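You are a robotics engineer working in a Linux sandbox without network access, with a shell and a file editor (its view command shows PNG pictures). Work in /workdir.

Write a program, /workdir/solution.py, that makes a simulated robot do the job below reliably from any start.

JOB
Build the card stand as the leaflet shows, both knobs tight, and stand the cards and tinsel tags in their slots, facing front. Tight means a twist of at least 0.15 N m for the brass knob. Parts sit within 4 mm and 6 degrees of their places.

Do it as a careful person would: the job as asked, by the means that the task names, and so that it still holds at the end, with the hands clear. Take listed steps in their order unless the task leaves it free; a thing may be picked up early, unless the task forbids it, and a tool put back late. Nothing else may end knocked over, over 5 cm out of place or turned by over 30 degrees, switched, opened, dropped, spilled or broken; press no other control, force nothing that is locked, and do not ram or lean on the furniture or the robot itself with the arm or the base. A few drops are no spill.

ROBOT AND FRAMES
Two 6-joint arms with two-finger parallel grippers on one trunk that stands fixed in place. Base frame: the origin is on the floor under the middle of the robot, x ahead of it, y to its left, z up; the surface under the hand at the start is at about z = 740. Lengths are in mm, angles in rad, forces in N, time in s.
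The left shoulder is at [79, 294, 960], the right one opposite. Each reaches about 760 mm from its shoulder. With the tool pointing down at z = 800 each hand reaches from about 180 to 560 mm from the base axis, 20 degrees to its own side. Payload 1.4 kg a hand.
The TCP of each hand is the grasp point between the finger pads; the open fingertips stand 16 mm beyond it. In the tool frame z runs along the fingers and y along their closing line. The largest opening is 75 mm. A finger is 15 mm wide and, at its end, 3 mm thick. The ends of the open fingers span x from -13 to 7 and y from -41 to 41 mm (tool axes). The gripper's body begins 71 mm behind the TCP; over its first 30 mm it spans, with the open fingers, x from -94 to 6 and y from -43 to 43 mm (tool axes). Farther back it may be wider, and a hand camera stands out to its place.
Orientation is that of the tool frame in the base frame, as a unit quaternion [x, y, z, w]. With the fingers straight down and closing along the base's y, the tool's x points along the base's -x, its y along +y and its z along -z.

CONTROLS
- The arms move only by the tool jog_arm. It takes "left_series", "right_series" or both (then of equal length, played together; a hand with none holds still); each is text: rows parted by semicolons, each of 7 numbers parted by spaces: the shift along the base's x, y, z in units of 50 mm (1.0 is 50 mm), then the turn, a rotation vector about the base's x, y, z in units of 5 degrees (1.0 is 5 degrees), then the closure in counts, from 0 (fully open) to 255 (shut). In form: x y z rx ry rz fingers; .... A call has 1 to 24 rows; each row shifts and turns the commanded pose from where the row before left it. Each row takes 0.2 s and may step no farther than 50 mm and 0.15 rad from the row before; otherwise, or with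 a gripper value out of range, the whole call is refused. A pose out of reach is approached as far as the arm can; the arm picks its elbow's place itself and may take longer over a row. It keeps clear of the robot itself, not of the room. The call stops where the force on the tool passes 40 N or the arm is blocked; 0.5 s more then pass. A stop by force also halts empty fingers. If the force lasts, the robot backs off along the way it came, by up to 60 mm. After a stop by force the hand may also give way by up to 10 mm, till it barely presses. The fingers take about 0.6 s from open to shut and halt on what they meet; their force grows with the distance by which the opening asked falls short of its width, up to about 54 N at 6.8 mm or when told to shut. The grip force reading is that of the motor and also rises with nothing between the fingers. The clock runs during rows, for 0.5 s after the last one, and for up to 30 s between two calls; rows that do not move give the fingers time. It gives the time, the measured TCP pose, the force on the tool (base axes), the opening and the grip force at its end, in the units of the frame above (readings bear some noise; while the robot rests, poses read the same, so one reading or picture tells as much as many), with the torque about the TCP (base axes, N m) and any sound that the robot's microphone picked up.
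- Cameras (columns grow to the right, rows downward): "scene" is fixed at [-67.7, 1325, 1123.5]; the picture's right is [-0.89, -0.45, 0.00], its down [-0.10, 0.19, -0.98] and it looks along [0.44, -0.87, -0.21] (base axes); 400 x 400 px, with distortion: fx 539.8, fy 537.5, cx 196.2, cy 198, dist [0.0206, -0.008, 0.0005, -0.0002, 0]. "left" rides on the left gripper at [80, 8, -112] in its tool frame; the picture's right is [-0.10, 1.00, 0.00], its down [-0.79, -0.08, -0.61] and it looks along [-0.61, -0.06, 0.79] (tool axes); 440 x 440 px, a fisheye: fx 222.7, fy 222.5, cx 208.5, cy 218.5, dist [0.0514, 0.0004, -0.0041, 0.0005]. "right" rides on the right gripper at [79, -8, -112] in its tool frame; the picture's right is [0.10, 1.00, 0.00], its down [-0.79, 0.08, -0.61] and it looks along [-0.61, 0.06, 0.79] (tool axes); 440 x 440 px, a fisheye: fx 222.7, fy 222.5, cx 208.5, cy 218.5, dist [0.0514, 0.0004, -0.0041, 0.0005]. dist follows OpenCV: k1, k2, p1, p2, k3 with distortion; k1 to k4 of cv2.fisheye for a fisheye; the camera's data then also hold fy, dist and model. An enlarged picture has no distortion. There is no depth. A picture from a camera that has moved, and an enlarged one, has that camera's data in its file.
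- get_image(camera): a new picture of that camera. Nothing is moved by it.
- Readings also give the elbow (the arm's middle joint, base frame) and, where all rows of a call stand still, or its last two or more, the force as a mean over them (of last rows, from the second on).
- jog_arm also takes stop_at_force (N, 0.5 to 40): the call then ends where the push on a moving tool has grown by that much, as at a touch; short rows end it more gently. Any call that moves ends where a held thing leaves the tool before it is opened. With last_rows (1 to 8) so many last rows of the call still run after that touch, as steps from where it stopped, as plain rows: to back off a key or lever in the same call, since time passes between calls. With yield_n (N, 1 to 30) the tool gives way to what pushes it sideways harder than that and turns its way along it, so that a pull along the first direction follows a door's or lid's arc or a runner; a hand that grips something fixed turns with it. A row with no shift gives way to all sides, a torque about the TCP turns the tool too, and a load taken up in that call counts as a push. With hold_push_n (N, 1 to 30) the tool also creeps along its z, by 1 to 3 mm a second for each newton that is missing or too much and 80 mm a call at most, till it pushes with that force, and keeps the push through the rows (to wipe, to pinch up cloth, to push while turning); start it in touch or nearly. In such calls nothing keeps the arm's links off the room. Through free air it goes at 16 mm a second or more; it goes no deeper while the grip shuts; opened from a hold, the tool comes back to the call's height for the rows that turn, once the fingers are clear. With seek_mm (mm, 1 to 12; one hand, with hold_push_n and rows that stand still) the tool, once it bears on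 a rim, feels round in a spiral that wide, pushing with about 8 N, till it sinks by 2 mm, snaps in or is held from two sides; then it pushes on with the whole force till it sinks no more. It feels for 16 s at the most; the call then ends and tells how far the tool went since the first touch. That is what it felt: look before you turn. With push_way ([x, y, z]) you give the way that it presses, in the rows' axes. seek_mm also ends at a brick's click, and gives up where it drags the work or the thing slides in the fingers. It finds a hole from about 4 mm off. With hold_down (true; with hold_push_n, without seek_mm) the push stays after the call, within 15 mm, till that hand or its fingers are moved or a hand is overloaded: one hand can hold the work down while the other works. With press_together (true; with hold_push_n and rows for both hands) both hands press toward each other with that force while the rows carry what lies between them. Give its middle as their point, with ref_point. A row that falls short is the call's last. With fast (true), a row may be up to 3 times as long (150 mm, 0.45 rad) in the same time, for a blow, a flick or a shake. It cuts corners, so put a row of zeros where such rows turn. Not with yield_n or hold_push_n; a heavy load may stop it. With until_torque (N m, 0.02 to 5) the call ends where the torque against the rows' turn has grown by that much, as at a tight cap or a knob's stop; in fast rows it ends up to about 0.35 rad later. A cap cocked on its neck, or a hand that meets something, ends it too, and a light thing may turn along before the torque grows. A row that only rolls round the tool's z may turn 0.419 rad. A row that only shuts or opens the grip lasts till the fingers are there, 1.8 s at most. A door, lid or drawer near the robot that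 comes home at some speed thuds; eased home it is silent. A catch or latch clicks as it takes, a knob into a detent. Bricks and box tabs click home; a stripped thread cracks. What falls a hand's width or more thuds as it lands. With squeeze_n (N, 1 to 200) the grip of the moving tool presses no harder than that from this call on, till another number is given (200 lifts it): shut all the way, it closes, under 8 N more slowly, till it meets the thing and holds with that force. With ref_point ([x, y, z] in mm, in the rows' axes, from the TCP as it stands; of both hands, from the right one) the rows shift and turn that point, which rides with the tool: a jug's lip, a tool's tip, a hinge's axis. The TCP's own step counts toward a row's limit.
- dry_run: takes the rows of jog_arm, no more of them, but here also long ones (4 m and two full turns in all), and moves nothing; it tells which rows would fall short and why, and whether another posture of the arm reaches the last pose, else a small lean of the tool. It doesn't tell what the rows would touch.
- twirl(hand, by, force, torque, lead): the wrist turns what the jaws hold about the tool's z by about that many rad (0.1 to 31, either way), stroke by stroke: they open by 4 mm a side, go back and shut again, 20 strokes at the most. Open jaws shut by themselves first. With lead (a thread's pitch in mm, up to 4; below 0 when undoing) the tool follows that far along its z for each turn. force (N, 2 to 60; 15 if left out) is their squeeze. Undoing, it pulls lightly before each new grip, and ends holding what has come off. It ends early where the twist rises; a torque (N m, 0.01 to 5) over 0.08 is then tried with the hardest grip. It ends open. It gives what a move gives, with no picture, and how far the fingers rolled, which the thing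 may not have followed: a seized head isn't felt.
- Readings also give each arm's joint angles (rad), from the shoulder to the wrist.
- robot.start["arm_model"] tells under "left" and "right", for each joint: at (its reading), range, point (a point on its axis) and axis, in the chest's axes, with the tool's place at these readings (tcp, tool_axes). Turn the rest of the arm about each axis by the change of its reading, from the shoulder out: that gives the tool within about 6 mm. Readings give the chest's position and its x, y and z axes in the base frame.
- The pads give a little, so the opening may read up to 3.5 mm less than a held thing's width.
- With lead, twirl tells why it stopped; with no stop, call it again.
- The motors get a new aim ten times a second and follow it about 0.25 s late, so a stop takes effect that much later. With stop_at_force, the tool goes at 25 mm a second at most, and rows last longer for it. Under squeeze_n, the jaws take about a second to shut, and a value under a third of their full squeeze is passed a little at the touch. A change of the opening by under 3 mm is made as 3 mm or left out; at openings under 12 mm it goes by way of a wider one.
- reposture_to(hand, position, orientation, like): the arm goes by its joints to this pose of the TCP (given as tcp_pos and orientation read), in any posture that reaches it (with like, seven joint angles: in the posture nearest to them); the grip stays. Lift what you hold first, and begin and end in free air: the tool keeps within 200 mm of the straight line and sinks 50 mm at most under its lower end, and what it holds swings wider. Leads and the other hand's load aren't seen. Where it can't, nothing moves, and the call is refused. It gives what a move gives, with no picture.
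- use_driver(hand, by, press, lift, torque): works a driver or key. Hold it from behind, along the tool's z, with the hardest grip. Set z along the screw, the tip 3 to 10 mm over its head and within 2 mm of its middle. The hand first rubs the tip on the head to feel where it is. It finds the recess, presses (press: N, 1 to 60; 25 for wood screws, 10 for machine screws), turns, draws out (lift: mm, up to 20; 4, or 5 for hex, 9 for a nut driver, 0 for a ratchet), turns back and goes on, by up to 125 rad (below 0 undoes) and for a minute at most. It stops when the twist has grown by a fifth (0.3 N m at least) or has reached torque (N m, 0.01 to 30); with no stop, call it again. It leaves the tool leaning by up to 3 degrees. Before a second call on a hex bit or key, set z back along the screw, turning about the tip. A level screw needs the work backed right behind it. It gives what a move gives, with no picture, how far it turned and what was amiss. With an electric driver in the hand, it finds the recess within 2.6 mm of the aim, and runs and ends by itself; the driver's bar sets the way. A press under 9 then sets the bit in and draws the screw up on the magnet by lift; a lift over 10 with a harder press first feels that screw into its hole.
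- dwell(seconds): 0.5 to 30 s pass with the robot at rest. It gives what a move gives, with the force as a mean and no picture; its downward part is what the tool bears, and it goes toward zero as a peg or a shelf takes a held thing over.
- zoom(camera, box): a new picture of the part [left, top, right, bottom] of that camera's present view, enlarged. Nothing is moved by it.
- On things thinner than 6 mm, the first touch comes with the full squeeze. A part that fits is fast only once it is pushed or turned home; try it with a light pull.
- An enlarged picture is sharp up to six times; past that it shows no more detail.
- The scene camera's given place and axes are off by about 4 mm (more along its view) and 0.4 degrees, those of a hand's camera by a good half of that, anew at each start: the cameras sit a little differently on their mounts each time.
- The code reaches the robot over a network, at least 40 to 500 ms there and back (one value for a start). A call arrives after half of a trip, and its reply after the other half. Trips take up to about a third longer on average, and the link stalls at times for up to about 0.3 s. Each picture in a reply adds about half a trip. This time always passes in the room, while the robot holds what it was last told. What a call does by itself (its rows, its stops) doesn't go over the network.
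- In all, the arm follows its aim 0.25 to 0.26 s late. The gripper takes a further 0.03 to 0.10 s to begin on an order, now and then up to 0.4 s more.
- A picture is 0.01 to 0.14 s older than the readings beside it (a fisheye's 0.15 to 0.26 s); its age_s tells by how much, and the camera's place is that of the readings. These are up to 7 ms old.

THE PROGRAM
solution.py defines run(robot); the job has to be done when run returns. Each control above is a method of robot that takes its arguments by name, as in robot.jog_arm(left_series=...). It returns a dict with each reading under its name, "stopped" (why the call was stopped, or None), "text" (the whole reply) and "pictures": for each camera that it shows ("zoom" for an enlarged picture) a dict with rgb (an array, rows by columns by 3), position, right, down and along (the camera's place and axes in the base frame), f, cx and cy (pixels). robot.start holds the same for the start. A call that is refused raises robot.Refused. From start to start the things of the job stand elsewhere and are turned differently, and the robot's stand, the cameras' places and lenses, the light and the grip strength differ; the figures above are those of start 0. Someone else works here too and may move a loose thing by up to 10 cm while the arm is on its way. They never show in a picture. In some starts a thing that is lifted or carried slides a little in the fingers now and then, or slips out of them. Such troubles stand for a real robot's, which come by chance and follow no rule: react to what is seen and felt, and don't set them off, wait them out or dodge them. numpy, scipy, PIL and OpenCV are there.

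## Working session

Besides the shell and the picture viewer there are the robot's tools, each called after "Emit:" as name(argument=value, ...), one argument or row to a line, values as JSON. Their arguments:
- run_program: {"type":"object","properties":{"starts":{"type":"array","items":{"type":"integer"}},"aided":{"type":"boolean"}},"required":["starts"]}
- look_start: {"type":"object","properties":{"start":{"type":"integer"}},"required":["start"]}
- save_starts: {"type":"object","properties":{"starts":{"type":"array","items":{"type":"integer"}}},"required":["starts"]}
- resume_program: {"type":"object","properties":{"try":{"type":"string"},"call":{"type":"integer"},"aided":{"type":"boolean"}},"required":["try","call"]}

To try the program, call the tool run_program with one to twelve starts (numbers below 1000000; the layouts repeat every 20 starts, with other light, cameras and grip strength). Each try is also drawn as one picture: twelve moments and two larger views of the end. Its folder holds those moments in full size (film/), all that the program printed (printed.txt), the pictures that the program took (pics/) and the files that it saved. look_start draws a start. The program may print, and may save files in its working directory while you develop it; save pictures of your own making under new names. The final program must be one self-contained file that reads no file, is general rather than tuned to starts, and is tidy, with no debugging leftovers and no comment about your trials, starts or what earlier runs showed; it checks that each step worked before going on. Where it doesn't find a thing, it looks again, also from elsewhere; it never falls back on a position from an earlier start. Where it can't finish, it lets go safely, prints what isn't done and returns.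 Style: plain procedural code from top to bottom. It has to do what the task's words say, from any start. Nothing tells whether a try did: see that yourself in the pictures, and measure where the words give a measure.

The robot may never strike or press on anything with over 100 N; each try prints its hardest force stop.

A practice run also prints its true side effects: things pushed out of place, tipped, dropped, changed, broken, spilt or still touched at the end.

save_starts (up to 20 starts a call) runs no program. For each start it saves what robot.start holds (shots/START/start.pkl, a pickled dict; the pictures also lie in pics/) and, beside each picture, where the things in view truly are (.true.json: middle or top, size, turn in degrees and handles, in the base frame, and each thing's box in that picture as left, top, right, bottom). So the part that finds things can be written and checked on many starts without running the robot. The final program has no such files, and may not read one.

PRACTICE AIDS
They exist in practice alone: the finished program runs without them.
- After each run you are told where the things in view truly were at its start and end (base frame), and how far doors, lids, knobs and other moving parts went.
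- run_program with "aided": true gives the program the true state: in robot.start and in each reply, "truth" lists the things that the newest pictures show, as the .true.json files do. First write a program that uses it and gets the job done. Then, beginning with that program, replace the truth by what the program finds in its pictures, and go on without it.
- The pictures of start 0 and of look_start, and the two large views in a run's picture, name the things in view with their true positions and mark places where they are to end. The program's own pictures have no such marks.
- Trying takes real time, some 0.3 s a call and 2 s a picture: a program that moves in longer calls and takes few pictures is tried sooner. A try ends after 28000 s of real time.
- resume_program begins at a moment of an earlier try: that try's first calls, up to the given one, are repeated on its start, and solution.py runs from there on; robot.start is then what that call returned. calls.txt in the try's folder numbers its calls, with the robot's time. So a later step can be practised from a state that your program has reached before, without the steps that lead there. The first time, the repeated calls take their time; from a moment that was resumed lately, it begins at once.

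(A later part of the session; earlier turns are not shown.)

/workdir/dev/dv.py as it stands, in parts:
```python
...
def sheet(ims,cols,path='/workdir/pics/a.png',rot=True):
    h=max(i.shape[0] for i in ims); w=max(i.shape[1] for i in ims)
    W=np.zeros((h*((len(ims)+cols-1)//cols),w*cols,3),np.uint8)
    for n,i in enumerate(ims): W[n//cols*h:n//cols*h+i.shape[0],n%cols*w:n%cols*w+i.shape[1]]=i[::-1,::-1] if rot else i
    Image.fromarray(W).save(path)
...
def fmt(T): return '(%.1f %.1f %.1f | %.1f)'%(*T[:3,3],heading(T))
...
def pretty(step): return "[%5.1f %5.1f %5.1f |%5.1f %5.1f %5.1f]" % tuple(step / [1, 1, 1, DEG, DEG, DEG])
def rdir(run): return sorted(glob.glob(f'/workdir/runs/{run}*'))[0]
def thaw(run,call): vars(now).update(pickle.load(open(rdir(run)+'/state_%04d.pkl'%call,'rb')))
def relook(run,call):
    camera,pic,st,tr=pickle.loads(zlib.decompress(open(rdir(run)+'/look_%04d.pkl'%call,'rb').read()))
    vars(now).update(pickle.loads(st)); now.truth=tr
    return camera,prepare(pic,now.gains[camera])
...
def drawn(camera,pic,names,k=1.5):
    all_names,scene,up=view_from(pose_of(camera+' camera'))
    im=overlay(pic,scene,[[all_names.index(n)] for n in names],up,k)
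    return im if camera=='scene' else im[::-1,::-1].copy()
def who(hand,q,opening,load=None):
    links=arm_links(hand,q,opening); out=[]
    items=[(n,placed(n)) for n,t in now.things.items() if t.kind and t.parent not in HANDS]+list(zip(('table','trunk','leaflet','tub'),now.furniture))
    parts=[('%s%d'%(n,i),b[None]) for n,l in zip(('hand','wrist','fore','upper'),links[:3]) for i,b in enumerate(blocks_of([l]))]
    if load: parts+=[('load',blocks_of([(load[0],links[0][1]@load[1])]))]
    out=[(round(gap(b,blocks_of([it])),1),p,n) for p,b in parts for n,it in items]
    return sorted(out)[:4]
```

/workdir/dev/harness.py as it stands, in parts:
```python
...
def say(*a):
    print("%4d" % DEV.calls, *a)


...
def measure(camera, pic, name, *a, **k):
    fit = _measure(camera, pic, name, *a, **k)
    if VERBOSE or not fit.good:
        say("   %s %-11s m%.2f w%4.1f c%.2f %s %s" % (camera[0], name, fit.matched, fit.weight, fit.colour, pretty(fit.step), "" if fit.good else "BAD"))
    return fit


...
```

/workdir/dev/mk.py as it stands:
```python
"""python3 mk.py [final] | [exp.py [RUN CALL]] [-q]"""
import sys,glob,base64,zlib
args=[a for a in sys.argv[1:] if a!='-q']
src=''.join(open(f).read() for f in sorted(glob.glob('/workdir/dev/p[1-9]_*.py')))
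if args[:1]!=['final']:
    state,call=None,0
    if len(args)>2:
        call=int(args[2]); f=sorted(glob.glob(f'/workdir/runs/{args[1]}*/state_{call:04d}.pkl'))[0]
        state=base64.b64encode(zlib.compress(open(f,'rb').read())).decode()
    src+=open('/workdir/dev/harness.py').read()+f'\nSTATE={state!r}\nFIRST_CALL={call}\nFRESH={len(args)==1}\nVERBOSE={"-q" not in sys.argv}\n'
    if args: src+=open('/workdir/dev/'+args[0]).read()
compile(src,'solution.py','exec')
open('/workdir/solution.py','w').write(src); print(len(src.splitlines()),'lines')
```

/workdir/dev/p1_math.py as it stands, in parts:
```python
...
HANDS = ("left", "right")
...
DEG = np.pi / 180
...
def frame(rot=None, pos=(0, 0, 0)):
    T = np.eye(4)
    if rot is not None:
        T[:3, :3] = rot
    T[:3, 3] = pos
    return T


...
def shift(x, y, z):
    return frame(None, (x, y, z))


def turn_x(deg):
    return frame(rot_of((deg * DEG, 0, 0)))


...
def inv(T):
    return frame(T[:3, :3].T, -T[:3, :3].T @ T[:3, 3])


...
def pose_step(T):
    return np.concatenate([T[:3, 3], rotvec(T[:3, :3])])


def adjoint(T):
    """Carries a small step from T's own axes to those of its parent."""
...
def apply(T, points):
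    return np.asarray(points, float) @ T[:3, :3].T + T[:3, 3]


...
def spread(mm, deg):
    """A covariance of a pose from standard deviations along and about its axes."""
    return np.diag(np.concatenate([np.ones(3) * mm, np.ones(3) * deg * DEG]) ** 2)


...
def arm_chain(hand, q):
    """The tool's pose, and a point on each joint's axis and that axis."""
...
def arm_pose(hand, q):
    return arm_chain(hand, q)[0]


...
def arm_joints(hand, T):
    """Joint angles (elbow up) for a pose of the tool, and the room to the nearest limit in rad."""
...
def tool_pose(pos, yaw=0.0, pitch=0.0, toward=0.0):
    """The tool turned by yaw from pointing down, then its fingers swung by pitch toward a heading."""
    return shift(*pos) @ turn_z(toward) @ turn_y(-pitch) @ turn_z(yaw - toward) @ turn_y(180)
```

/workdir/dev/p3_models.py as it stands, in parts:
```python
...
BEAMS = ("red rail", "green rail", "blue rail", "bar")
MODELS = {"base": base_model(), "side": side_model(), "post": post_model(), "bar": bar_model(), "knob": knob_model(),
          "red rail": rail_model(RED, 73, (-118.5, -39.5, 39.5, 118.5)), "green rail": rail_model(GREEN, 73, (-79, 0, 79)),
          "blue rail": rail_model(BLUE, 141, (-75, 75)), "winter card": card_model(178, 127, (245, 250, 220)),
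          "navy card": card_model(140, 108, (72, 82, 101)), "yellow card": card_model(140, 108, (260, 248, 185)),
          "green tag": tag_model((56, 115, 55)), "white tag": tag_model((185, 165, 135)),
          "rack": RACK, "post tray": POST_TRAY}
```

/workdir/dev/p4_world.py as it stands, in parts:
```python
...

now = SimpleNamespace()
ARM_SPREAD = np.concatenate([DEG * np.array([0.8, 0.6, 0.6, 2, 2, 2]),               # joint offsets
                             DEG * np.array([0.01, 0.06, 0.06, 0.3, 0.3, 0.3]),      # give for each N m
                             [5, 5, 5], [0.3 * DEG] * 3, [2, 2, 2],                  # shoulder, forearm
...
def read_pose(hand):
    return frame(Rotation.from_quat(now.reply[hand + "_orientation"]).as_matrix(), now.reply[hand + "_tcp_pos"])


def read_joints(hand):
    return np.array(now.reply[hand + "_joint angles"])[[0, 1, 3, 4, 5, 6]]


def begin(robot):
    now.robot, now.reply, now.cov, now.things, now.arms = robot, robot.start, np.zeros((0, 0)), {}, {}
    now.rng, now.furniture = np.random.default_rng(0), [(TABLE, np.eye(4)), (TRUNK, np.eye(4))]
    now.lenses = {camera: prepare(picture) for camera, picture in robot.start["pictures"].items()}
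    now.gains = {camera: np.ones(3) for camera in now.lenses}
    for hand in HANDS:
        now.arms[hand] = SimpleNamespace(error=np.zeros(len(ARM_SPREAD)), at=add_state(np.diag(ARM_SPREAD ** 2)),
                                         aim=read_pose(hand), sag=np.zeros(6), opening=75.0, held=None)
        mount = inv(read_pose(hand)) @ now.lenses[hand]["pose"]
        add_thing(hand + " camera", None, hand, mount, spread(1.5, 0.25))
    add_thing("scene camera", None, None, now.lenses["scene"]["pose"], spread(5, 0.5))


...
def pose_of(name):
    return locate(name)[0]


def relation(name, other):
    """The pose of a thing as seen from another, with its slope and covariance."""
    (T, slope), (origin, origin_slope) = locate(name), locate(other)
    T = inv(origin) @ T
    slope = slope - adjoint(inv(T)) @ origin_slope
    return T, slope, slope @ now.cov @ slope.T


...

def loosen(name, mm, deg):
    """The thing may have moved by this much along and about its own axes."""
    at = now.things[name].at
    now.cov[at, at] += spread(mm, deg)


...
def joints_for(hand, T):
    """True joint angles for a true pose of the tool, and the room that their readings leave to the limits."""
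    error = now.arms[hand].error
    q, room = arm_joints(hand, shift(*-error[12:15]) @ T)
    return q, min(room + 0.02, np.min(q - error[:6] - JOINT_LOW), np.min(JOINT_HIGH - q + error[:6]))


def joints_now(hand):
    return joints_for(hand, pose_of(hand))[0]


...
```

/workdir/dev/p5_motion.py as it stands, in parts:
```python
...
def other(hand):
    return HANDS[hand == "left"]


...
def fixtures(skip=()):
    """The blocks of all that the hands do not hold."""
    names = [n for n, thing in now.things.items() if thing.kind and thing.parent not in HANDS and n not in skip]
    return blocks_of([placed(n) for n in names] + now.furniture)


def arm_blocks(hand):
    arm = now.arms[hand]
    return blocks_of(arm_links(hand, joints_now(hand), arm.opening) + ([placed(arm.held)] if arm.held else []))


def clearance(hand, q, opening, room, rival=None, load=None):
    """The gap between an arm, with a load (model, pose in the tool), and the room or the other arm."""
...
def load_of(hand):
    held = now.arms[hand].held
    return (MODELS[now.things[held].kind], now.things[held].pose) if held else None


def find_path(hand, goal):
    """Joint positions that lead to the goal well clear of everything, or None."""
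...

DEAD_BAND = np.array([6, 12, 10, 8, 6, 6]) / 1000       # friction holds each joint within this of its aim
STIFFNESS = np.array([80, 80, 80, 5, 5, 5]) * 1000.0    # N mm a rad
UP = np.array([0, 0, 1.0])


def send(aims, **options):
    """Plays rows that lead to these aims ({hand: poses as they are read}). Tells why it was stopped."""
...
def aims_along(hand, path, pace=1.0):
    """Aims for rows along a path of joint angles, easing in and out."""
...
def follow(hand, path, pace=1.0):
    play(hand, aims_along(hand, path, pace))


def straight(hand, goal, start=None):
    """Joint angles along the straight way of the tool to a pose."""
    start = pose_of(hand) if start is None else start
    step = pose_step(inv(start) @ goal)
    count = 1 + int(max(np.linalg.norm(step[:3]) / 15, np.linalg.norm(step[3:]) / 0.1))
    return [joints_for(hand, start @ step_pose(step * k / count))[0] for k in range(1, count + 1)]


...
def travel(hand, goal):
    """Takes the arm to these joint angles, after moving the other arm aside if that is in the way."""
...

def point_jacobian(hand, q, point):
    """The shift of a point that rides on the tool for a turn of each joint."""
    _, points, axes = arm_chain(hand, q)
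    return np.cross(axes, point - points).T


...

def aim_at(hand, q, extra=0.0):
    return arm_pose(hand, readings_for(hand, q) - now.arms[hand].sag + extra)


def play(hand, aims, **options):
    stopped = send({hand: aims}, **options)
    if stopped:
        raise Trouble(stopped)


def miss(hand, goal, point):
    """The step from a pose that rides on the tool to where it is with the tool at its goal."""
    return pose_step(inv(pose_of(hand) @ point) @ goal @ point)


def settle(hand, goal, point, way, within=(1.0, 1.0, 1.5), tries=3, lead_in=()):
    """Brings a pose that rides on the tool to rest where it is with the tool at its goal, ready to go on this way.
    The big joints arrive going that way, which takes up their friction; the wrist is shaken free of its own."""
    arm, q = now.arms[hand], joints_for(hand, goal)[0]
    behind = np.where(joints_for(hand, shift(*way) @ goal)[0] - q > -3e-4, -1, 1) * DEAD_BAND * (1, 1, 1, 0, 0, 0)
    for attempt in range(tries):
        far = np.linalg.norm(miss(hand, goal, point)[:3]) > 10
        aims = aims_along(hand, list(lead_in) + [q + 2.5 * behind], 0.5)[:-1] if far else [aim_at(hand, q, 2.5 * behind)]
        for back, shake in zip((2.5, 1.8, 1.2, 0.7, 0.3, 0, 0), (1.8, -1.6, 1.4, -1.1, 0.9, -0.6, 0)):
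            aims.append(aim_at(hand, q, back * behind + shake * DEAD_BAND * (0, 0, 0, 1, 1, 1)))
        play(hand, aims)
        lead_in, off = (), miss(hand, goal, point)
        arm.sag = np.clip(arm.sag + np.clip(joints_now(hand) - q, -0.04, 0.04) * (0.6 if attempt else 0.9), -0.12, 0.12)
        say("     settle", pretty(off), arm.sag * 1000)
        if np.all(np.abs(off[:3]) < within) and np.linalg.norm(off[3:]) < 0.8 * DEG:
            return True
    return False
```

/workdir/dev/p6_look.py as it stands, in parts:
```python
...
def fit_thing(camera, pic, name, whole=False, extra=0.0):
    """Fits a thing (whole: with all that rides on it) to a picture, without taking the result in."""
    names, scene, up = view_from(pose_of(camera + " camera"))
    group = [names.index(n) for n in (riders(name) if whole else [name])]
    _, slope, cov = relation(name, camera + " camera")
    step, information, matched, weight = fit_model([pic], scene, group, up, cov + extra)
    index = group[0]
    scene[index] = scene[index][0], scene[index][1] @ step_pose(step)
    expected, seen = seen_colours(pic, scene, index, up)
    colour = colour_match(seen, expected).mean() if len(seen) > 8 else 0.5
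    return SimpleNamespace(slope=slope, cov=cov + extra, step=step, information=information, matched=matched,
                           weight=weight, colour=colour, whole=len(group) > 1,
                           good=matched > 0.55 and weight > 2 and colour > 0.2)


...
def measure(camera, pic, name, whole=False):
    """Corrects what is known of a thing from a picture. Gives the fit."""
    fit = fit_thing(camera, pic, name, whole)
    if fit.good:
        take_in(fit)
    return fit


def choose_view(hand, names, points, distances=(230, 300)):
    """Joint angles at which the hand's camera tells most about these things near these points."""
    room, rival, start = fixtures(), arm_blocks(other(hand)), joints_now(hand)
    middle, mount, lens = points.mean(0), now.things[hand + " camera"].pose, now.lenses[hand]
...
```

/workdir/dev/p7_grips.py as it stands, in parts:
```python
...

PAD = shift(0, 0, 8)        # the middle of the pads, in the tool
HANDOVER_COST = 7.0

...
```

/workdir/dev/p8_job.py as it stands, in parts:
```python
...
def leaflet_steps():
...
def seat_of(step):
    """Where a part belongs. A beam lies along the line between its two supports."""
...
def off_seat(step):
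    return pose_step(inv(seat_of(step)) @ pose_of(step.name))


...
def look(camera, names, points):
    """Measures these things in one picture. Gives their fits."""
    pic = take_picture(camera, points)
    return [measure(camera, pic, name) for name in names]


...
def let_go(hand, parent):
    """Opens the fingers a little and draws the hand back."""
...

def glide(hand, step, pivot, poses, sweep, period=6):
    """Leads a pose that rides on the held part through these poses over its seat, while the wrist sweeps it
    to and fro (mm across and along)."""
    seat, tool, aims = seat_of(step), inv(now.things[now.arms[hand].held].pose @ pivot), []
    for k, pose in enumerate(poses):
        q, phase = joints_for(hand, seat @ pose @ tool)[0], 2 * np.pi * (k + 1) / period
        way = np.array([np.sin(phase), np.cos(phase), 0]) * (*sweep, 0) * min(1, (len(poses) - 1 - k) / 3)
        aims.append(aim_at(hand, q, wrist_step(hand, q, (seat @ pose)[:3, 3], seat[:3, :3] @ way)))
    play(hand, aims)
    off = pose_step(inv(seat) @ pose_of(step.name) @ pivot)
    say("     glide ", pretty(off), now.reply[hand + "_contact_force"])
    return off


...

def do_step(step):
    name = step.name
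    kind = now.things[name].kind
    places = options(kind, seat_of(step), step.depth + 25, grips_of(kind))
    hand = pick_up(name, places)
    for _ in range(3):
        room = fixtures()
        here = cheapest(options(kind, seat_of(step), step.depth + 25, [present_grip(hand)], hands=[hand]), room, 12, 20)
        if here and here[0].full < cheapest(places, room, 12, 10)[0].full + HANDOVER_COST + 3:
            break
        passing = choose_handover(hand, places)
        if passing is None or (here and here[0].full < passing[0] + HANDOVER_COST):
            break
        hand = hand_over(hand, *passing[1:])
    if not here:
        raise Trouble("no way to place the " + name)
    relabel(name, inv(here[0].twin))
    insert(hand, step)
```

View /workdir/pics/a.png

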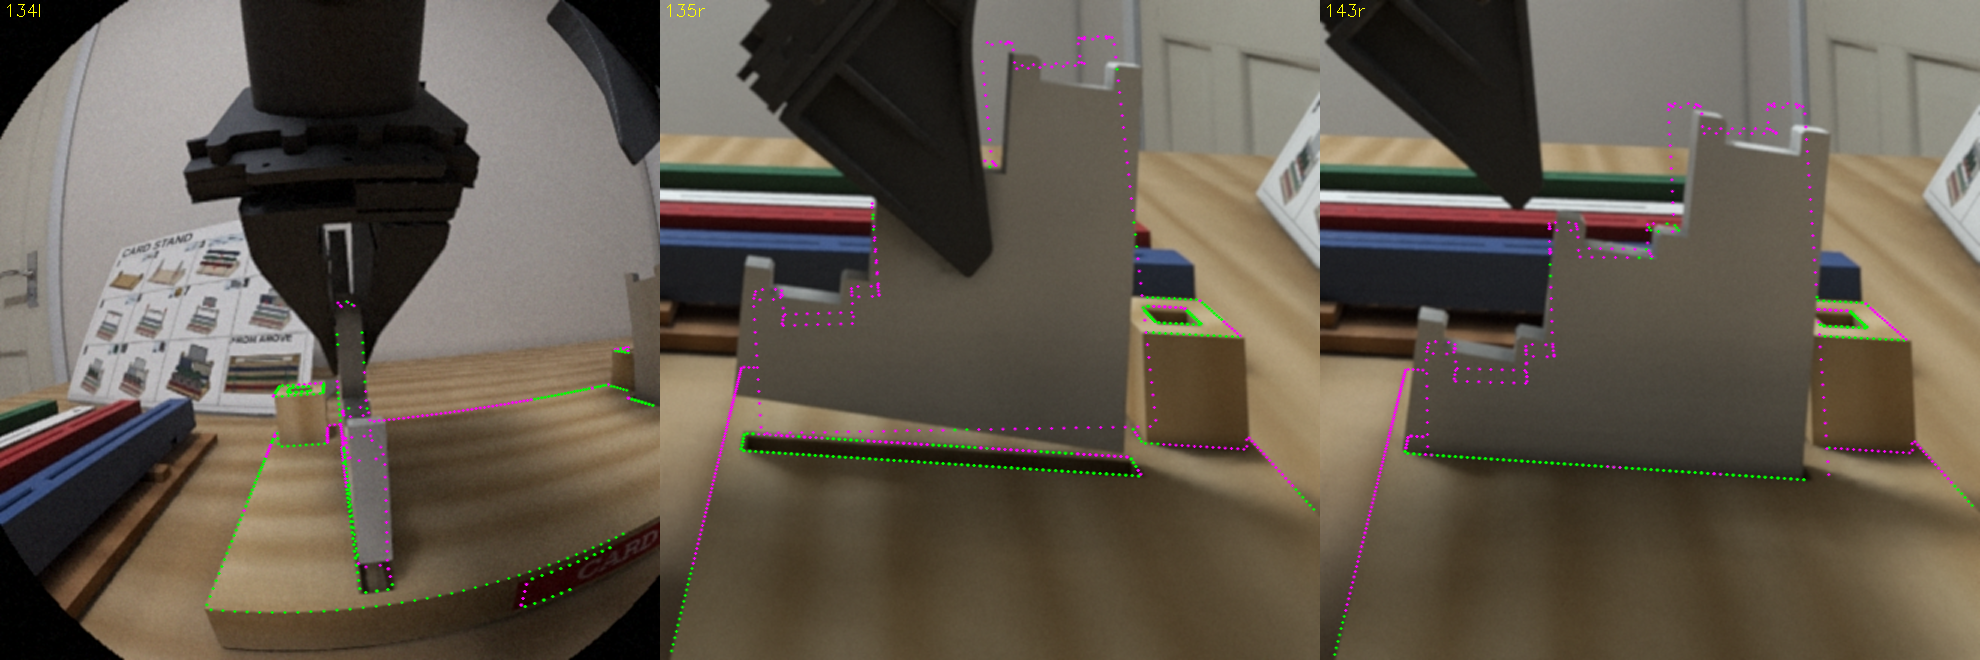

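```bash
cd /workdir/dev; cat > x5.py <<'EOF'
def experiment():
    for h,T in (('left',tool_pose((420,150,900),0,0,0)),('left',tool_pose((480,60,900),-90,35,-90)),('right',tool_pose((430,-150,900),0,45,0))):
        q0=joints_for(h,T)[0]; follow(h,[q0]); P=shift(0,0,70)
        dq=arm_joints(h,shift(0,0,-1)@arm_pose(h,q0))[0]-q0
        s=np.where(dq>-3e-4,-1,1)*DEAD_BAND; big=np.array([1,1,1,0,0,0]); wr=1-big
        V={'same':[q0+s*a for a in (3,3,2,1.2,.6,.2,0)],
           'slow':[q0+s*a for a in (3,3,2,1.5,1.2,.9,.6,.4,.2,0)],
           'mix':[q0+s*big*a+wr*b*.001*(-1)**k for k,(a,b) in enumerate(zip((3,3,2.2,1.6,1.1,.7,.4,.2,0,0),(28,25,22,19,16,13,10,8,6,0)))],
           'dith':[q0+np.array([.6,1,-1,.6,.6,.6])*a*(-1)**k for k,a in enumerate(np.linspace(.035,.008,11))]+[q0]}
        for name,qs in V.items():
            R=[]
            for k in range(7):
                j=now.rng.normal(size=6)*.004
                send({h:[arm_pose(h,q+j) for q in qs]})
                G=arm_pose(h,q0+j); R.append(np.r_[(read_pose(h)@P)[:3,3]-(G@P)[:3,3],(read_joints(h)-q0-j)*1000])
            say(h,name,'mean',np.mean(R,0),'sd',np.std(R,0,ddof=1))
EOF
python3 mk.py x5.py
```

```text
1676 lines
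```

Emit:
run_program(
  starts=[25],
)

```text
start 25: the program ran to its end; ended at 226 s after 87 calls; force stops 0; side effects: none; picture: runs/016_start25/film.png
truly, at the start (base frame, mm): stand base middle [424.0, 97.0, 768.0], turned -89.0 degrees; stepped side middle [232.0, -286.0, 804.0], turned -91.0 degrees; stepped side middle [312.0, -288.0, 804.0], turned -91.0 degrees; red rail middle [364.0, 405.0, 770.0], turned 2.0 degrees; green rail middle [360.0, 509.0, 770.0], turned 2.0 degrees; blue rail middle [366.0, 353.0, 770.0], turned 2.0 degrees; post middle [233.0, 131.0, 753.0], turned 84.0 degrees; post middle [277.0, 126.0, 753.0], turned 84.0 degrees; top bar middle [362.0, 457.0, 767.0], turned 2.0 degrees; tinsel tag middle [254.0, -164.0, 795.0], turned -91.0 degrees; tinsel tag middle [297.0, -164.0, 795.0], turned -91.0 degrees; tinsel tag middle [383.0, -166.0, 795.0], turned -91.0 degrees; tinsel tag middle [469.0, -167.0, 795.0], turned -91.0 degrees; tinsel tag middle [211.0, -163.0, 795.0], turned -91.0 degrees; tinsel tag middle [340.0, -165.0, 795.0], turned -91.0 degrees; tinsel tag middle [426.0, -166.0, 795.0], turned -91.0 degrees
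truly, at the end (base frame, mm): stand base middle [424.0, 97.0, 768.0], turned -89.0 degrees; stepped side middle [232.0, -286.0, 804.0], turned -91.0 degrees; stepped side middle [312.0, -288.0, 804.0], turned -91.0 degrees; red rail middle [364.0, 405.0, 770.0], turned 2.0 degrees; green rail middle [360.0, 509.0, 770.0], turned 2.0 degrees; blue rail middle [366.0, 353.0, 770.0], turned 2.0 degrees; post middle [233.0, 131.0, 753.0], turned 84.0 degrees; post middle [277.0, 126.0, 753.0], turned 84.0 degrees; top bar middle [362.0, 457.0, 767.0], turned 2.0 degrees; tinsel tag middle [254.0, -164.0, 795.0], turned -91.0 degrees; tinsel tag middle [297.0, -164.0, 795.0], turned -91.0 degrees; tinsel tag middle [383.0, -166.0, 795.0], turned -91.0 degrees; tinsel tag middle [469.0, -167.0, 795.0], turned -91.0 degrees; tinsel tag middle [211.0, -163.0, 795.0], turned -91.0 degrees; tinsel tag middle [340.0, -165.0, 795.0], turned -91.0 degrees; tinsel tag middle [426.0, -166.0, 795.0], turned -91.0 degrees
   8 left same mean [  2.2  -0.2   5.7  -4.  -11.5  -5.5   3.   -5.9  -7.3] sd [0.9 0.7 1.2 0.9 3.8 5.3 2.8 2.1 2.3]
  15 left slow mean [  1.8   0.1   5.3  -3.6 -13.   -2.5   1.7  -4.7  -8.6] sd [0.5 0.7 0.5 1.1 1.9 3.  1.4 1.6 1.5]
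  22 left mix mean [  1.5   0.8   4.6  -2.4 -13.1   1.9  -0.    0.8  -0.7] sd [0.4 0.4 0.6 0.6 1.8 4.5 3.4 1.6 1.8]
  29 left dith mean [-2.9  0.8 -1.8  2.2 -2.1 11.  -2.6  2.2  0.1] sd [0.5 0.2 0.9 1.2 0.9 3.5 2.8 0.9 1. ]
  37 left same mean [  1.8   0.8   6.7  -2.3 -20.9  11.6  -9.5  -4.7  -5. ] sd [0.7 0.5 1.5 1.2 2.5 2.2 1.9 2.2 2.5]
  44 left slow mean [  1.7   0.7   6.6  -2.7 -22.   14.9 -11.9  -4.9  -2.1] sd [1.  0.8 1.1 2.5 2.9 1.7 1.9 2.1 2.3]
  51 left mix mean [  3.    2.    5.3  -3.1 -20.   14.5 -15.4   1.    3.4] sd [0.4 0.7 1.4 1.5 3.  5.5 6.1 1.1 1.7]
  58 left dith mean [ -1.7   1.2  -1.8   2.   -9.8  22.2 -15.1   1.8   4.2] sd [1.1 0.6 0.7 1.3 1.8 4.  4.  0.6 0.9]
  66 right same mean [ 2.5  0.8  6.1 -5.3 -8.9 -8.1  3.8 -5.  -4.8] sd [0.6 0.4 0.6 2.3 1.2 2.5 2.6 1.9 1.3]
  73 right slow mean [ 2.7  1.1  4.8 -6.  -5.5 -8.7  1.5 -8.  -3.6] sd [0.3 0.6 0.5 1.7 1.6 1.7 2.5 2.  1.5]
  80 right mix mean [  3.6   1.2   4.2  -3.8  -0.2 -10.3  -2.4  -0.7   3.9] sd [0.5 0.8 1.  1.4 2.  2.3 2.2 1.1 1.4]
  87 right dith mean [-0.   0.8 -2.9 -0.8  9.6 -2.1 -3.2 -0.2  2.5] sd [0.4 0.6 0.5 1.3 1.3 1.6 2.2 1.1 1.1]
  87 == end t=226 real=122 pics=0
```

```bash
cd /workdir/dev; python3 - <<'EOF'
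s=open('p5_motion.py').read()
a=s.index('def point_jacobian'); b=s.index('def aim_at')
s=s[:a]+'''def give(hand, q, point, way, push=(0, 0, 0), twist=0.0):
    """The step of the joints' aims, mostly the soft wrist's, that shifts a point which rides on the tool
    this way, and also pushes there (N) and twists about the upright (N mm)."""
    _, points, axes = arm_chain(hand, q)
    J = np.cross(axes, point - points).T
    return (J.T @ (np.linalg.solve(J / STIFFNESS @ J.T, way) + push) + axes[:, 2] * twist) / STIFFNESS


'''+s[b:]
a=s.index('def settle'); 
s=s[:a]+'''def settle(hand, goal, point, way, within, tries=3, lead_in=()):
    """Brings a pose that rides on the tool to rest where it is with the tool at its goal, ready to go on this way.
    The big joints arrive going that way, which takes up their friction; the wrist is shaken free of its own."""
    arm, q = now.arms[hand], joints_for(hand, goal)[0]
    going = np.where(joints_for(hand, shift(*way) @ goal)[0] - q > -3e-4, 1, -1) * BIG_JOINTS
    arm.sag, arm.going = arm.sag - DEAD_BAND * (going - arm.going), going
    for attempt in range(tries):
        behind = -DEAD_BAND * going
        far = np.linalg.norm(miss(hand, goal, point)[:3]) > 10
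        aims = aims_along(hand, list(lead_in) + [q + 3 * behind], 0.5)[:-1] if far else [aim_at(hand, q, 3 * behind)]
        for back, shake in zip((3, 2.2, 1.6, 1.1, 0.7, 0.4, 0.2, 0, 0), (25, -22, 19, -16, 13, -10, 8, -6, 0)):
            aims.append(aim_at(hand, q, back * behind + shake * (1 - BIG_JOINTS) / 1000))
        play(hand, aims)
        lead_in, off = (), miss(hand, goal, point)
        gain = 0.95 if np.linalg.norm(off[:3]) > 2.5 else 0.5
        arm.sag = np.clip(arm.sag + gain * np.clip(joints_now(hand) - q, -0.06, 0.06), -0.15, 0.15)
        say("     settle", pretty(off), arm.sag * 1000)
        if np.all(np.abs(off[:3]) < within) and np.linalg.norm(off[3:]) < 0.8 * DEG * max(1, within[0] / 2):
            return True
    return False


def creep(hand, path, extras):
    """Goes on slowly from where the arm has settled, taking up the friction of each big joint that turns back."""
    arm, aims, turned_at = now.arms[hand], [], path[0]
    for q, extra in zip(path, extras):
        going = np.where((q - turned_at) * arm.going < -0.002, -arm.going, arm.going)
        turned_at = np.where((q - turned_at) * going > 0, q, turned_at)
        arm.sag, arm.going = arm.sag - DEAD_BAND * (going - arm.going), going
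        aims.append(aim_at(hand, q, extra))
    play(hand, aims)
'''
s=s.replace("DEAD_BAND = np.array([6, 12, 10, 8, 6, 6]) / 1000 ","DEAD_BAND = np.array([5, 10, 10, 7, 6, 6]) / 1000 ")
s=s.replace("UP = np.array([0, 0, 1.0])\n","BIG_JOINTS = np.array([1, 1, 1, 0, 0, 0])\nUP = np.array([0, 0, 1.0])\n")
open('p5_motion.py','w').write(s)

s=open('p4_world.py').read()
s=s.replace("sag=np.zeros(6), opening","sag=np.zeros(6), going=np.zeros(6), opening")
s=s.replace('''def loosen(name, mm, deg):
    """The thing may have moved by this much along and about its own axes."""
    at = now.things[name].at
    now.cov[at, at] += spread(mm, deg)
''','''def loosen(name, cov):
    """The thing may have moved by this much along and about its own axes."""
    at = now.things[name].at
    now.cov[at, at] += cov


def play_of(name):
    """How a thing may move unnoticed: in the fingers, on the table, or in its slot."""
    thing = now.things[name]
    if thing.parent in HANDS:
        turn = adjoint(inv(thing.pose) @ PAD)
        return turn @ spread((2, 0.3, 2), (0.5, 4, 0.5)) @ turn.T
    if thing.parent is None:
        turn = adjoint(inv(frame(thing.pose[:3, :3])))
        return turn @ spread((4, 4, 0.1 if thing.kind == "base" else 4), (0.02, 0.02, 1.2) if thing.kind == "base" else 1.5) @ turn.T
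    return spread((1, 2, 3), (2, 2.5, 1))
''')
s=s.replace("now = SimpleNamespace()\n","now = SimpleNamespace()\nPAD = shift(0, 0, 8)        # the middle of the pads, in the tool\n")
open('p4_world.py','w').write(s)
s=open('p7_grips.py').read()
s=s.replace("PAD = shift(0, 0, 8)        # the middle of the pads, in the tool\n","")
open('p7_grips.py','w').write(s)

s=open('p6_look.py').read()
s=s.replace("good=matched > 0.55 and","good=matched > 0.5 and")
s=s.replace('''    fit = fit_thing(camera, pic, name, whole)
    if fit.good:
''','''    fit = fit_thing(camera, pic, name, whole)
    if fit.matched < 0.66 and fit.weight > 5:
        extra = 2 * play_of(name)
        moved = fit_thing(camera, pic, name, whole, extra)
        if moved.good and moved.matched > fit.matched + 0.12:
            loosen(name, extra)
            fit = moved
    if fit.good:
''')
open('p6_look.py','w').write(s)

s=open('p8_job.py').read()
a=s.index('def glide'); b=s.index('def do_step')
s=s[:a]+'''def glide(hand, step, pivot, poses, sweep, push=(0, 0, 0), twist=0.0, period=6):
    """Leads a pose that rides on the held part through these poses over its seat, pushing (N), while the wrist
    sweeps it to and fro (mm across and along) and twists it (N mm)."""
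    seat, tool, path, extras = seat_of(step), inv(now.things[step.name].pose @ pivot), [], []
    for k, pose in enumerate(poses):
        phase, fade = 2 * np.pi * (k + 1) / period, min(1, (len(poses) - 1 - k) / 3)
        way = np.array([np.sin(phase), np.cos(phase), 0]) * (*sweep, 0) * fade
        path.append(joints_for(hand, seat @ pose @ tool)[0])
        extras.append(give(hand, path[-1], (seat @ pose)[:3, 3], seat[:3, :3] @ way, seat[:3, :3] @ push * min(1, (k + 1) / 4),
                           twist * np.sin(0.6 * phase) * fade))
    creep(hand, path, extras)
    say("     glide ", pretty(pose_step(inv(seat) @ pose_of(step.name) @ pivot)), np.array(end_heights(step)), now.reply[hand + "_contact_force"])


def ramp(start, end, count):
    """Poses from one (y, z, tilt) to another."""
    return [shift(0, y, z) @ turn_x(tilt) for y, z, tilt in np.linspace(start, end, count + 1)[1:]]


def end_heights(step):
    """How high the two ends of a part's foot stand over its seat."""
    half = min(MODELS[now.things[step.name].kind]["high"][1], 148 if step.name == "bar" else 118)
    return apply(inv(seat_of(step)) @ pose_of(step.name), [(0, -half, 0), (0, half, 0)])[:, 2]


def hover(hand, step, pivot, pose, recheck, within):
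    """Brings a pose that rides on the held part to rest at a pose over its seat, by the cameras."""
    def goal():
        point = now.things[step.name].pose @ pivot
        return seat_of(step) @ pose @ inv(point), point

    settle(hand, *goal(), -UP, (4, 4, 3), 2)
    recheck()
    if np.any(np.abs(miss(hand, *goal())[:3]) > within) or np.linalg.norm(miss(hand, *goal())[3:]) > 0.6 * DEG:
        settle(hand, *goal(), -UP, within, 4)


def slot_in(hand, step, recheck):
    """Dips one corner of a flat part into its slot, slides it to the slot's end, and rights the part."""
    half, rim = MODELS[now.things[step.name].kind]["high"][1], step.depth
    end = np.sign(apply(inv(seat_of(step)), arm_chain(hand, joints_now(hand))[1][4])[1])
    corner, tilt, inset, wall = shift(0, end * half, 0), -end * np.degrees(4 / half), end * (half - 4), end * (half + 1.5)
    hover(hand, step, corner, shift(0, inset, rim + 4) @ turn_x(tilt), recheck, (1.2, 2, 1.5))
    glide(hand, step, corner, ramp((inset, rim + 3, tilt), (inset, rim - 6, tilt), 21), (5, 1))
    if end_heights(step).min() > rim - 2:
        return False
    for push in (1.0, 2.0):
        poses = ramp((inset, rim - 5, tilt), (wall, rim - 4, tilt), 5) + ramp((wall, rim - 4, tilt), (wall, rim - 5, 0), 11)
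        glide(hand, step, corner, poses, (2.5, 1), (0, end * push, 0), period=4)
        if end_heights(step).max() < rim - 2:
            glide(hand, step, np.eye(4), ramp((0, rim - 5, 0), (0, -1, 0), 9), (2.5, 2), period=4)
            return True
    return False


def drop_in(hand, step, recheck):
    """Lowers a part straight into its seat, feeling round for it."""
    rim = step.depth
    hover(hand, step, np.eye(4), shift(0, 0, rim + 4), recheck, (0.8, 0.8, 1.5))
    if step.name.endswith("rail"):
        glide(hand, step, np.eye(4), ramp((0, rim + 3, 0), (0, 10, 0), 5) + ramp((0, 10, 0), (0, 2, 0), 19), (4.5, 1.5), twist=90)
        if end_heights(step).max() > 5.5:
            return False
        glide(hand, step, np.eye(4), ramp((0, 2, 0), (0, -3, 0), 8), (2.5, 2.5), period=4)
        return end_heights(step).max() < 4
    glide(hand, step, np.eye(4), ramp((0, rim + 3, 0), (0, rim - 8, 0), 20), (2.2, 2.2), period=4)
    if end_heights(step).max() > rim - 4:
        return False
    glide(hand, step, np.eye(4), ramp((0, rim - 8, 0), (0, 0, 0), 16), (2, 2), period=4)
    return True


def insert(hand, step):
    name, watcher = step.name, other(hand)
    thing, supports = now.things[name], [n for n, _ in step.supports]
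    above = seat_of(step) @ shift(0, 0, step.depth + 22) @ inv(thing.pose)
    travel(hand, joints_for(hand, above)[0])
    low, high = MODELS[thing.kind]["low"], MODELS[thing.kind]["high"]
    points = apply(seat_of(step), list(product((-15, 15), (low[1] - 5, high[1] + 5), (0, step.depth + 25 + min(high[2], 100)))))
    view = choose_view(watcher, [name] + supports, points)
    if view is not None and np.abs(view - joints_now(watcher)).max() > 0.01:
        travel(watcher, view)

    def recheck():
        for camera in (hand, watcher):
            look(camera, supports + [name], points)

    recheck()
    for attempt in range(3):
        if (slot_in if thing.kind.endswith(("side", "card", "tag")) else drop_in)(hand, step, recheck):
            break
        follow(hand, straight(hand, above), 0.3)
        loosen(name, play_of(name) / 4)
    let_go(hand, supports[0] if len(supports) == 1 else "base")
    loosen(name, play_of(name))
    recheck()
    say("   placed", pretty(off_seat(step)))


'''+s[b:]
open('p8_job.py','w').write(s)
EOF
cat > x2.py <<'EOF'
def experiment():
    for arm in now.arms.values(): arm.going=getattr(arm,'going',np.zeros(6))
    steps=leaflet_steps()
    for k in (1,0,2,3,4): do_step(steps[k])
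EOF
python3 mk.py x2.py 012 8 -q
```

```text
1729 lines
```

Emit:
resume_program(
  try="runs/012_start5",
  call=8,
)

```text
start 5: the program ran to its end; ended at 182 s after 66 calls; force stops 0; side effects: share rail red is still touched; picture: runs/017_start5/film.png
truly, at the start (base frame, mm): stand base middle [424.0, 97.0, 768.0], turned -89.0 degrees; stepped side middle [232.0, -286.0, 804.0], turned -91.0 degrees; stepped side middle [312.0, -288.0, 804.0], turned -91.0 degrees; red rail middle [364.0, 405.0, 770.0], turned 2.0 degrees; green rail middle [360.0, 509.0, 770.0], turned 2.0 degrees; blue rail middle [366.0, 353.0, 770.0], turned 2.0 degrees; post middle [233.0, 131.0, 753.0], turned 84.0 degrees; post middle [277.0, 126.0, 753.0], turned 84.0 degrees; top bar middle [362.0, 457.0, 767.0], turned 2.0 degrees; tinsel tag middle [254.0, -164.0, 795.0], turned -91.0 degrees; tinsel tag middle [297.0, -164.0, 795.0], turned -91.0 degrees; tinsel tag middle [383.0, -166.0, 795.0], turned -91.0 degrees; tinsel tag middle [469.0, -167.0, 795.0], turned -91.0 degrees; tinsel tag middle [211.0, -163.0, 795.0], turned -91.0 degrees; tinsel tag middle [340.0, -165.0, 795.0], turned -91.0 degrees; tinsel tag middle [426.0, -166.0, 795.0], turned -91.0 degrees
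truly, at the end (base frame, mm): stand base middle [424.0, 97.0, 768.0], turned -89.0 degrees; stepped side middle [403.0, 215.0, 806.0], turned 1.0 degrees; stepped side middle [409.0, -21.0, 806.0], turned 1.0 degrees; red rail middle [358.0, 405.0, 799.0], turned 2.0 degrees; green rail middle [360.0, 509.0, 770.0], turned 2.0 degrees; blue rail middle [366.0, 353.0, 770.0], turned 2.0 degrees; post middle [233.0, 131.0, 753.0], turned 84.0 degrees; post middle [277.0, 126.0, 753.0], turned 84.0 degrees; top bar middle [362.0, 457.0, 767.0], turned 2.0 degrees; tinsel tag middle [254.0, -164.0, 795.0], turned -91.0 degrees; tinsel tag middle [297.0, -164.0, 795.0], turned -91.0 degrees; tinsel tag middle [383.0, -166.0, 795.0], turned -91.0 degrees; tinsel tag middle [469.0, -167.0, 795.0], turned -91.0 degrees; tinsel tag middle [211.0, -163.0, 795.0], turned -91.0 degrees; tinsel tag middle [340.0, -165.0, 795.0], turned -91.0 degrees; tinsel tag middle [426.0, -166.0, 795.0], turned -91.0 degrees
ht side 0 pad [  0. -46.  60.] z [ 0.   0.5 -0.9]
  33      settle [  2.1   0.1   1.2 | -0.3   0.3   0.1] [-4.4 -9.8 -1.3  1.2  1.6 -4. ]
  34      settle [  0.6   1.3   0.3 | -0.3  -0.2  -0.2] [-7.2 -7.1 -3.   4.5  2.9 -6.6]
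  36   hand_over right
  40   close_on left side 0 pad [ 0. -8. 56.] z [ 0.  -0.7 -0.7]
  41      settle [  3.3  -0.6  -0.8 |  0.1   0.2  -0.2] [-0.6 -9.   2.8  1.9  2.4  0. ]
  42      settle [ -4.1   2.8   0.4 | -0.2  -0.5   0.0] [-0.9 -8.  12.1 -0.1  5.7 -0.6]
  43      settle [  1.2  -1.2   0.5 |  0.1   0.3   0.0] [-1.6 -9.3 11.8 -0.4  4.2 -0.3]
  46 == insert left side 0 t=112 real=110 pics=10
  51      settle [ -1.6  -6.5   3.2 | -1.1   0.3   0.1] [-1.  -6.6 -0.9  8.7  1.3  0.5]
  52      settle [  0.9   0.8   0.8 | -0.0  -0.1   0.2] [-1.  -3.4 -2.2  6.4 -0.6  0.2]
  55      glide  [  0.3  55.1  12.2 | -4.0  -0.1  -0.0] [20.6 12.2] [-0.3, 0.7, 3.6]
  57      settle [  0.7   0.1  -1.5 | -0.0  -0.0  -0.0] [-0.  -6.2 -4.  11.4  0.2  1.5]
  60      settle [  0.7   1.0  -1.4 |  0.1  -0.1   0.1] [ 0.1 -8.5 -5.3 13.5 -0.6  1.6]
  61      glide  [  0.5  57.9   6.8 | -3.6  -0.1  -0.1] [14.3  6.8] [0.7, 0.0, 1.4]
  62      glide  [  0.8  60.1   9.8 | -0.2  -0.2   0.1] [10.3  9.8] [-1.4, 0.6, 0.5]
  63      glide  [  0.7  -0.5   0.6 |  0.0   0.2   0.1] [0.6 0.7] [-0.6, 0.3, 2.4]
  68    r base        m0.47 w44.3 c0.61 [  0.1  -0.2  -0.0 |  0.1  -0.0  -0.0] BAD
  68    placed [  1.1  -0.7   0.3 | -0.0  -1.0   0.4]
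  68 == do_step red rail t=163 real=180 pics=18
  70   close_on left red rail pad [ 0.   0.  14.1] z [ 0.  0. -1.]
  71      settle [  1.9  -1.9  -0.4 |  0.2   0.7   0.1] [ -3.4 -11.3  -1.   -0.5  -0.4  -0.8]
  73 == insert left red rail t=178 real=190 pics=19
Traceback (most recent call last):
  File "solution.py", line 1711, in run
    experiment()
    ~~~~~~~~~~^^
  File "solution.py", line 1729, in experiment
    for k in (1,0,2,3,4): do_step(steps[k])
                          ~~~~~~~^^^^^^^^^^
  File "solution.py", line 1693, in outer
    return inner(*a, **k)
  File "solution.py", line 1612, in do_step
    insert(hand, step)
    ~~~~~~^^^^^^^^^^^^
  File "solution.py", line 1693, in outer
    return inner(*a, **k)
  File "solution.py", line 1572, in insert
    travel(hand, joints_for(hand, above)[0])
    ~~~~~~^^^^^^^^^^^^^^^^^^^^^^^^^^^^^^^^^^
  File "solution.py", line 921, in travel
    raise Trouble("no free way for the %s arm" % hand)
<run_path>.Trouble: no free way for the left arm

  74 == end t=182 real=196 pics=19
```

```bash
cd /workdir/dev; head -32 ../runs/017*/printed.txt; cat > t5.py <<'EOF'
exec(open('dv.py').read())
thaw('017',73)
step=leaflet_steps()[2]; n=step.name; h='left'; thing=now.things[n]
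print({n:fmt(pose_of(n)) for n in ('base','side 0','side 1')+BEAMS})
q=joints_for(h,seat_of(step) @ shift(0, 0, step.depth + 22) @ inv(thing.pose))[0]
print(q,who(h,q,0,load_of(h))); print(joints_now(h),who(h,joints_now(h),0,load_of(h)))
print(clearance(h,q,0,fixtures(),arm_blocks('right'),load_of(h)), fmt(pose_of('right')))
thaw('017',74)
print(clearance(h,q,0,fixtures(),arm_blocks('right'),load_of(h)), fmt(pose_of('right')))
t=time.time(); print(find_path(h,q),time.time()-t)
EOF
python3 t5.py
```

```text
   8 == do_step side 1 t=15 real=0 pics=0
  10   close_on right side 1 pad [ 0. -8. 56.] z [ 0.  -0.3 -1. ]
  11      settle [  0.4   2.9  -1.6 | -0.4   0.0   0.0] [  2.3 -10.4  -2.6  -1.2  -0.1  -1.6]
  12      settle [  0.2   0.7  -0.4 | -0.1   0.0  -0.1] [  1.8 -10.9  -1.2  -1.5   0.1  -1. ]
  14 == insert right side 1 t=32 real=14 pics=1
  19      settle [ -1.8  -2.3   1.0 | -0.2   0.0  -0.3] [ -4.  -11.5   2.5  -2.7  -2.6  -1.5]
  22      settle [ -0.4  -1.2   0.5 | -0.1  -0.1  -0.1] [ -3.  -11.8   3.6  -2.7  -2.5  -1.7]
  23      glide  [ -0.2 -53.7   8.0 |  4.0   0.3   0.1] [ 8.  16.4] [-0.7, -1.2, -0.2]
  24      glide  [ -0.7 -63.3   6.7 | -0.2   0.2  -0.1] [6.7 6.3] [3.2, 3.8, -0.6]
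  25      glide  [  0.4  -0.5   0.6 | -0.1   0.1   0.1] [0.7 0.5] [0.1, -1.8, 0.0]
  30    placed [  0.2   0.2   0.3 |  0.0  -0.2   0.2]
  30 == do_step side 0 t=67 real=63 pics=7
  32   close_on right side 0 pad [  0. -46.  60.] z [ 0.   0.5 -0.9]
  33      settle [  2.1   0.1   1.2 | -0.3   0.3   0.1] [-4.4 -9.8 -1.3  1.2  1.6 -4. ]
  34      settle [  0.6   1.3   0.3 | -0.3  -0.2  -0.2] [-7.2 -7.1 -3.   4.5  2.9 -6.6]
  36   hand_over right
  40   close_on left side 0 pad [ 0. -8. 56.] z [ 0.  -0.7 -0.7]
  41      settle [  3.3  -0.6  -0.8 |  0.1   0.2  -0.2] [-0.6 -9.   2.8  1.9  2.4  0. ]
  42      settle [ -4.1   2.8   0.4 | -0.2  -0.5   0.0] [-0.9 -8.  12.1 -0.1  5.7 -0.6]
  43      settle [  1.2  -1.2   0.5 |  0.1   0.3   0.0] [-1.6 -9.3 11.8 -0.4  4.2 -0.3]
  46 == insert left side 0 t=112 real=110 pics=10
  51      settle [ -1.6  -6.5   3.2 | -1.1   0.3   0.1] [-1.  -6.6 -0.9  8.7  1.3  0.5]
  52      settle [  0.9   0.8   0.8 | -0.0  -0.1   0.2] [-1.  -3.4 -2.2  6.4 -0.6  0.2]
  55      glide  [  0.3  55.1  12.2 | -4.0  -0.1  -0.0] [20.6 12.2] [-0.3, 0.7, 3.6]
  57      settle [  0.7   0.1  -1.5 | -0.0  -0.0  -0.0] [-0.  -6.2 -4.  11.4  0.2  1.5]
  60      settle [  0.7   1.0  -1.4 |  0.1  -0.1   0.1] [ 0.1 -8.5 -5.3 13.5 -0.6  1.6]
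  61      glide  [  0.5  57.9   6.8 | -3.6  -0.1  -0.1] [14.3  6.8] [0.7, 0.0, 1.4]
  62      glide  [  0.8  60.1   9.8 | -0.2  -0.2   0.1] [10.3  9.8] [-1.4, 0.6, 0.5]
  63      glide  [  0.7  -0.5   0.6 |  0.0   0.2   0.1] [0.6 0.7] [-0.6, 0.3, 2.4]
  68    r base        m0.47 w44.3 c0.61 [  0.1  -0.2  -0.0 |  0.1  -0.0  -0.0] BAD
  68    placed [  1.1  -0.7   0.3 | -0.0  -1.0   0.4]
  68 == do_step red rail t=163 real=180 pics=18
{'base': '(422.4 97.0 739.7 | 1.6)', 'side 0': '(401.6 215.5 748.1 | 92.0)', 'side 1': '(407.0 -21.4 747.9 | 91.7)', 'red rail': '(346.2 401.1 794.7 | 92.2)', 'green rail': '(352.0 504.7 765.0 | 92.5)', 'blue rail': '(360.2 349.3 754.1 | 92.4)', 'bar': '(368.0 459.2 747.7 | 92.1)'}
[ 0.68  0.57  1.7   0.86  1.56 -0.87] [(np.float64(8.9), 'load', 'side 0'), (np.float64(8.9), 'load', 'side 1'), (np.float64(36.9), 'hand9', 'side 1'), (np.float64(37.3), 'hand0', 'side 1')]
[-0.32  0.51  1.89  0.8   1.55 -0.28] [(np.float64(27.7), 'load', 'blue rail'), (np.float64(34.6), 'load', 'bar'), (np.float64(36.7), 'hand4', 'blue rail'), (np.float64(38.7), 'hand7', 'blue rail')]
-46.63582856440581 (420.4 68.3 915.4 | -103.3)
8.908000627361105 (278.4 -437.7 1008.5 | 165.6)
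None 1.5265231132507324
```

```bash
cd /workdir/dev; python3 - <<'EOF'
exec(open('dv.py').read())
ims=[]
for run,c in (('012',6),('012',8),('017',70)):
    cam,pic=relook(run,c)
    print(c,{n:fmt(pose_of(n)) for n in ('base',)+BEAMS}, now.arms['left'].error[:6]/DEG,now.arms['left'].error[12:15])
    print('  sd',[pretty(np.sqrt(np.diag(relation(n,'base')[2]))) for n in BEAMS[:2]])
cam,pic=relook('017',70); ims.append(drawn(cam,pic,['red rail'])); f=measure(cam,pic,'red rail'); print(f.matched,pretty(f.step),fmt(pose_of('red rail')));  ims.append(drawn(cam,pic,['red rail']))
st=pickle.loads(pickle.loads(zlib.decompress(open(rdir('012')+'/look_0006.pkl','rb').read()))[2])
cam,pic=relook('012',4); rep=now.reply; vars(now).update(st); now.reply=rep; ims.append(drawn(cam,pic,BEAMS,1.5))
sheet(ims,3,rot=False)
EOF
```

```text
6 {'base': '(421.5 93.8 740.0 | 0.8)', 'red rail': '(360.7 401.8 760.4 | 91.5)', 'green rail': '(359.8 505.6 757.1 | 91.5)', 'blue rail': '(369.1 347.3 751.5 | 91.5)', 'bar': '(367.0 456.7 751.9 | 91.4)'} [ 0.07 -0.17  0.06  1.04  0.5   1.59] [ 1.19 -0.29  0.4 ]
  sd ['[  2.6  12.8  11.6 |  4.8   5.2   0.4]', '[  4.2  12.0  10.8 |  4.3   3.3   1.6]']
8 {'base': '(425.3 95.7 740.0 | 1.2)', 'red rail': '(362.2 403.1 760.7 | 91.8)', 'green rail': '(360.5 506.9 757.3 | 91.8)', 'blue rail': '(364.4 348.8 754.3 | 92.1)', 'bar': '(368.0 458.2 752.3 | 91.7)'} [-0.11 -0.15  0.05  1.05  0.61  1.76] [ 3.37 -0.57  0.51]
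  sd ['[  2.6  12.8  11.6 |  4.8   5.2   0.4]', '[  4.2  12.0  10.8 |  4.3   3.3   1.6]']
70 {'base': '(423.3 96.5 739.7 | 1.5)', 'red rail': '(357.5 402.3 765.7 | -87.9)', 'green rail': '(353.4 504.2 765.1 | 92.5)', 'blue rail': '(361.5 348.9 754.2 | 92.3)', 'bar': '(369.1 458.8 747.9 | 92.0)'} [ 0.01 -0.21  0.55  0.09  1.06  1.92] [ 2.39 -2.39  2.98]
  sd ['[  2.4   3.0   1.9 |  0.8   4.9   0.3]', '[  2.0   3.9   2.7 |  1.4   3.2   0.6]']
0.9293558187032667 [ -0.9  -2.9  -0.8 | -0.2  -0.6  -0.0] (354.1 402.6 765.4 | -87.8)
```

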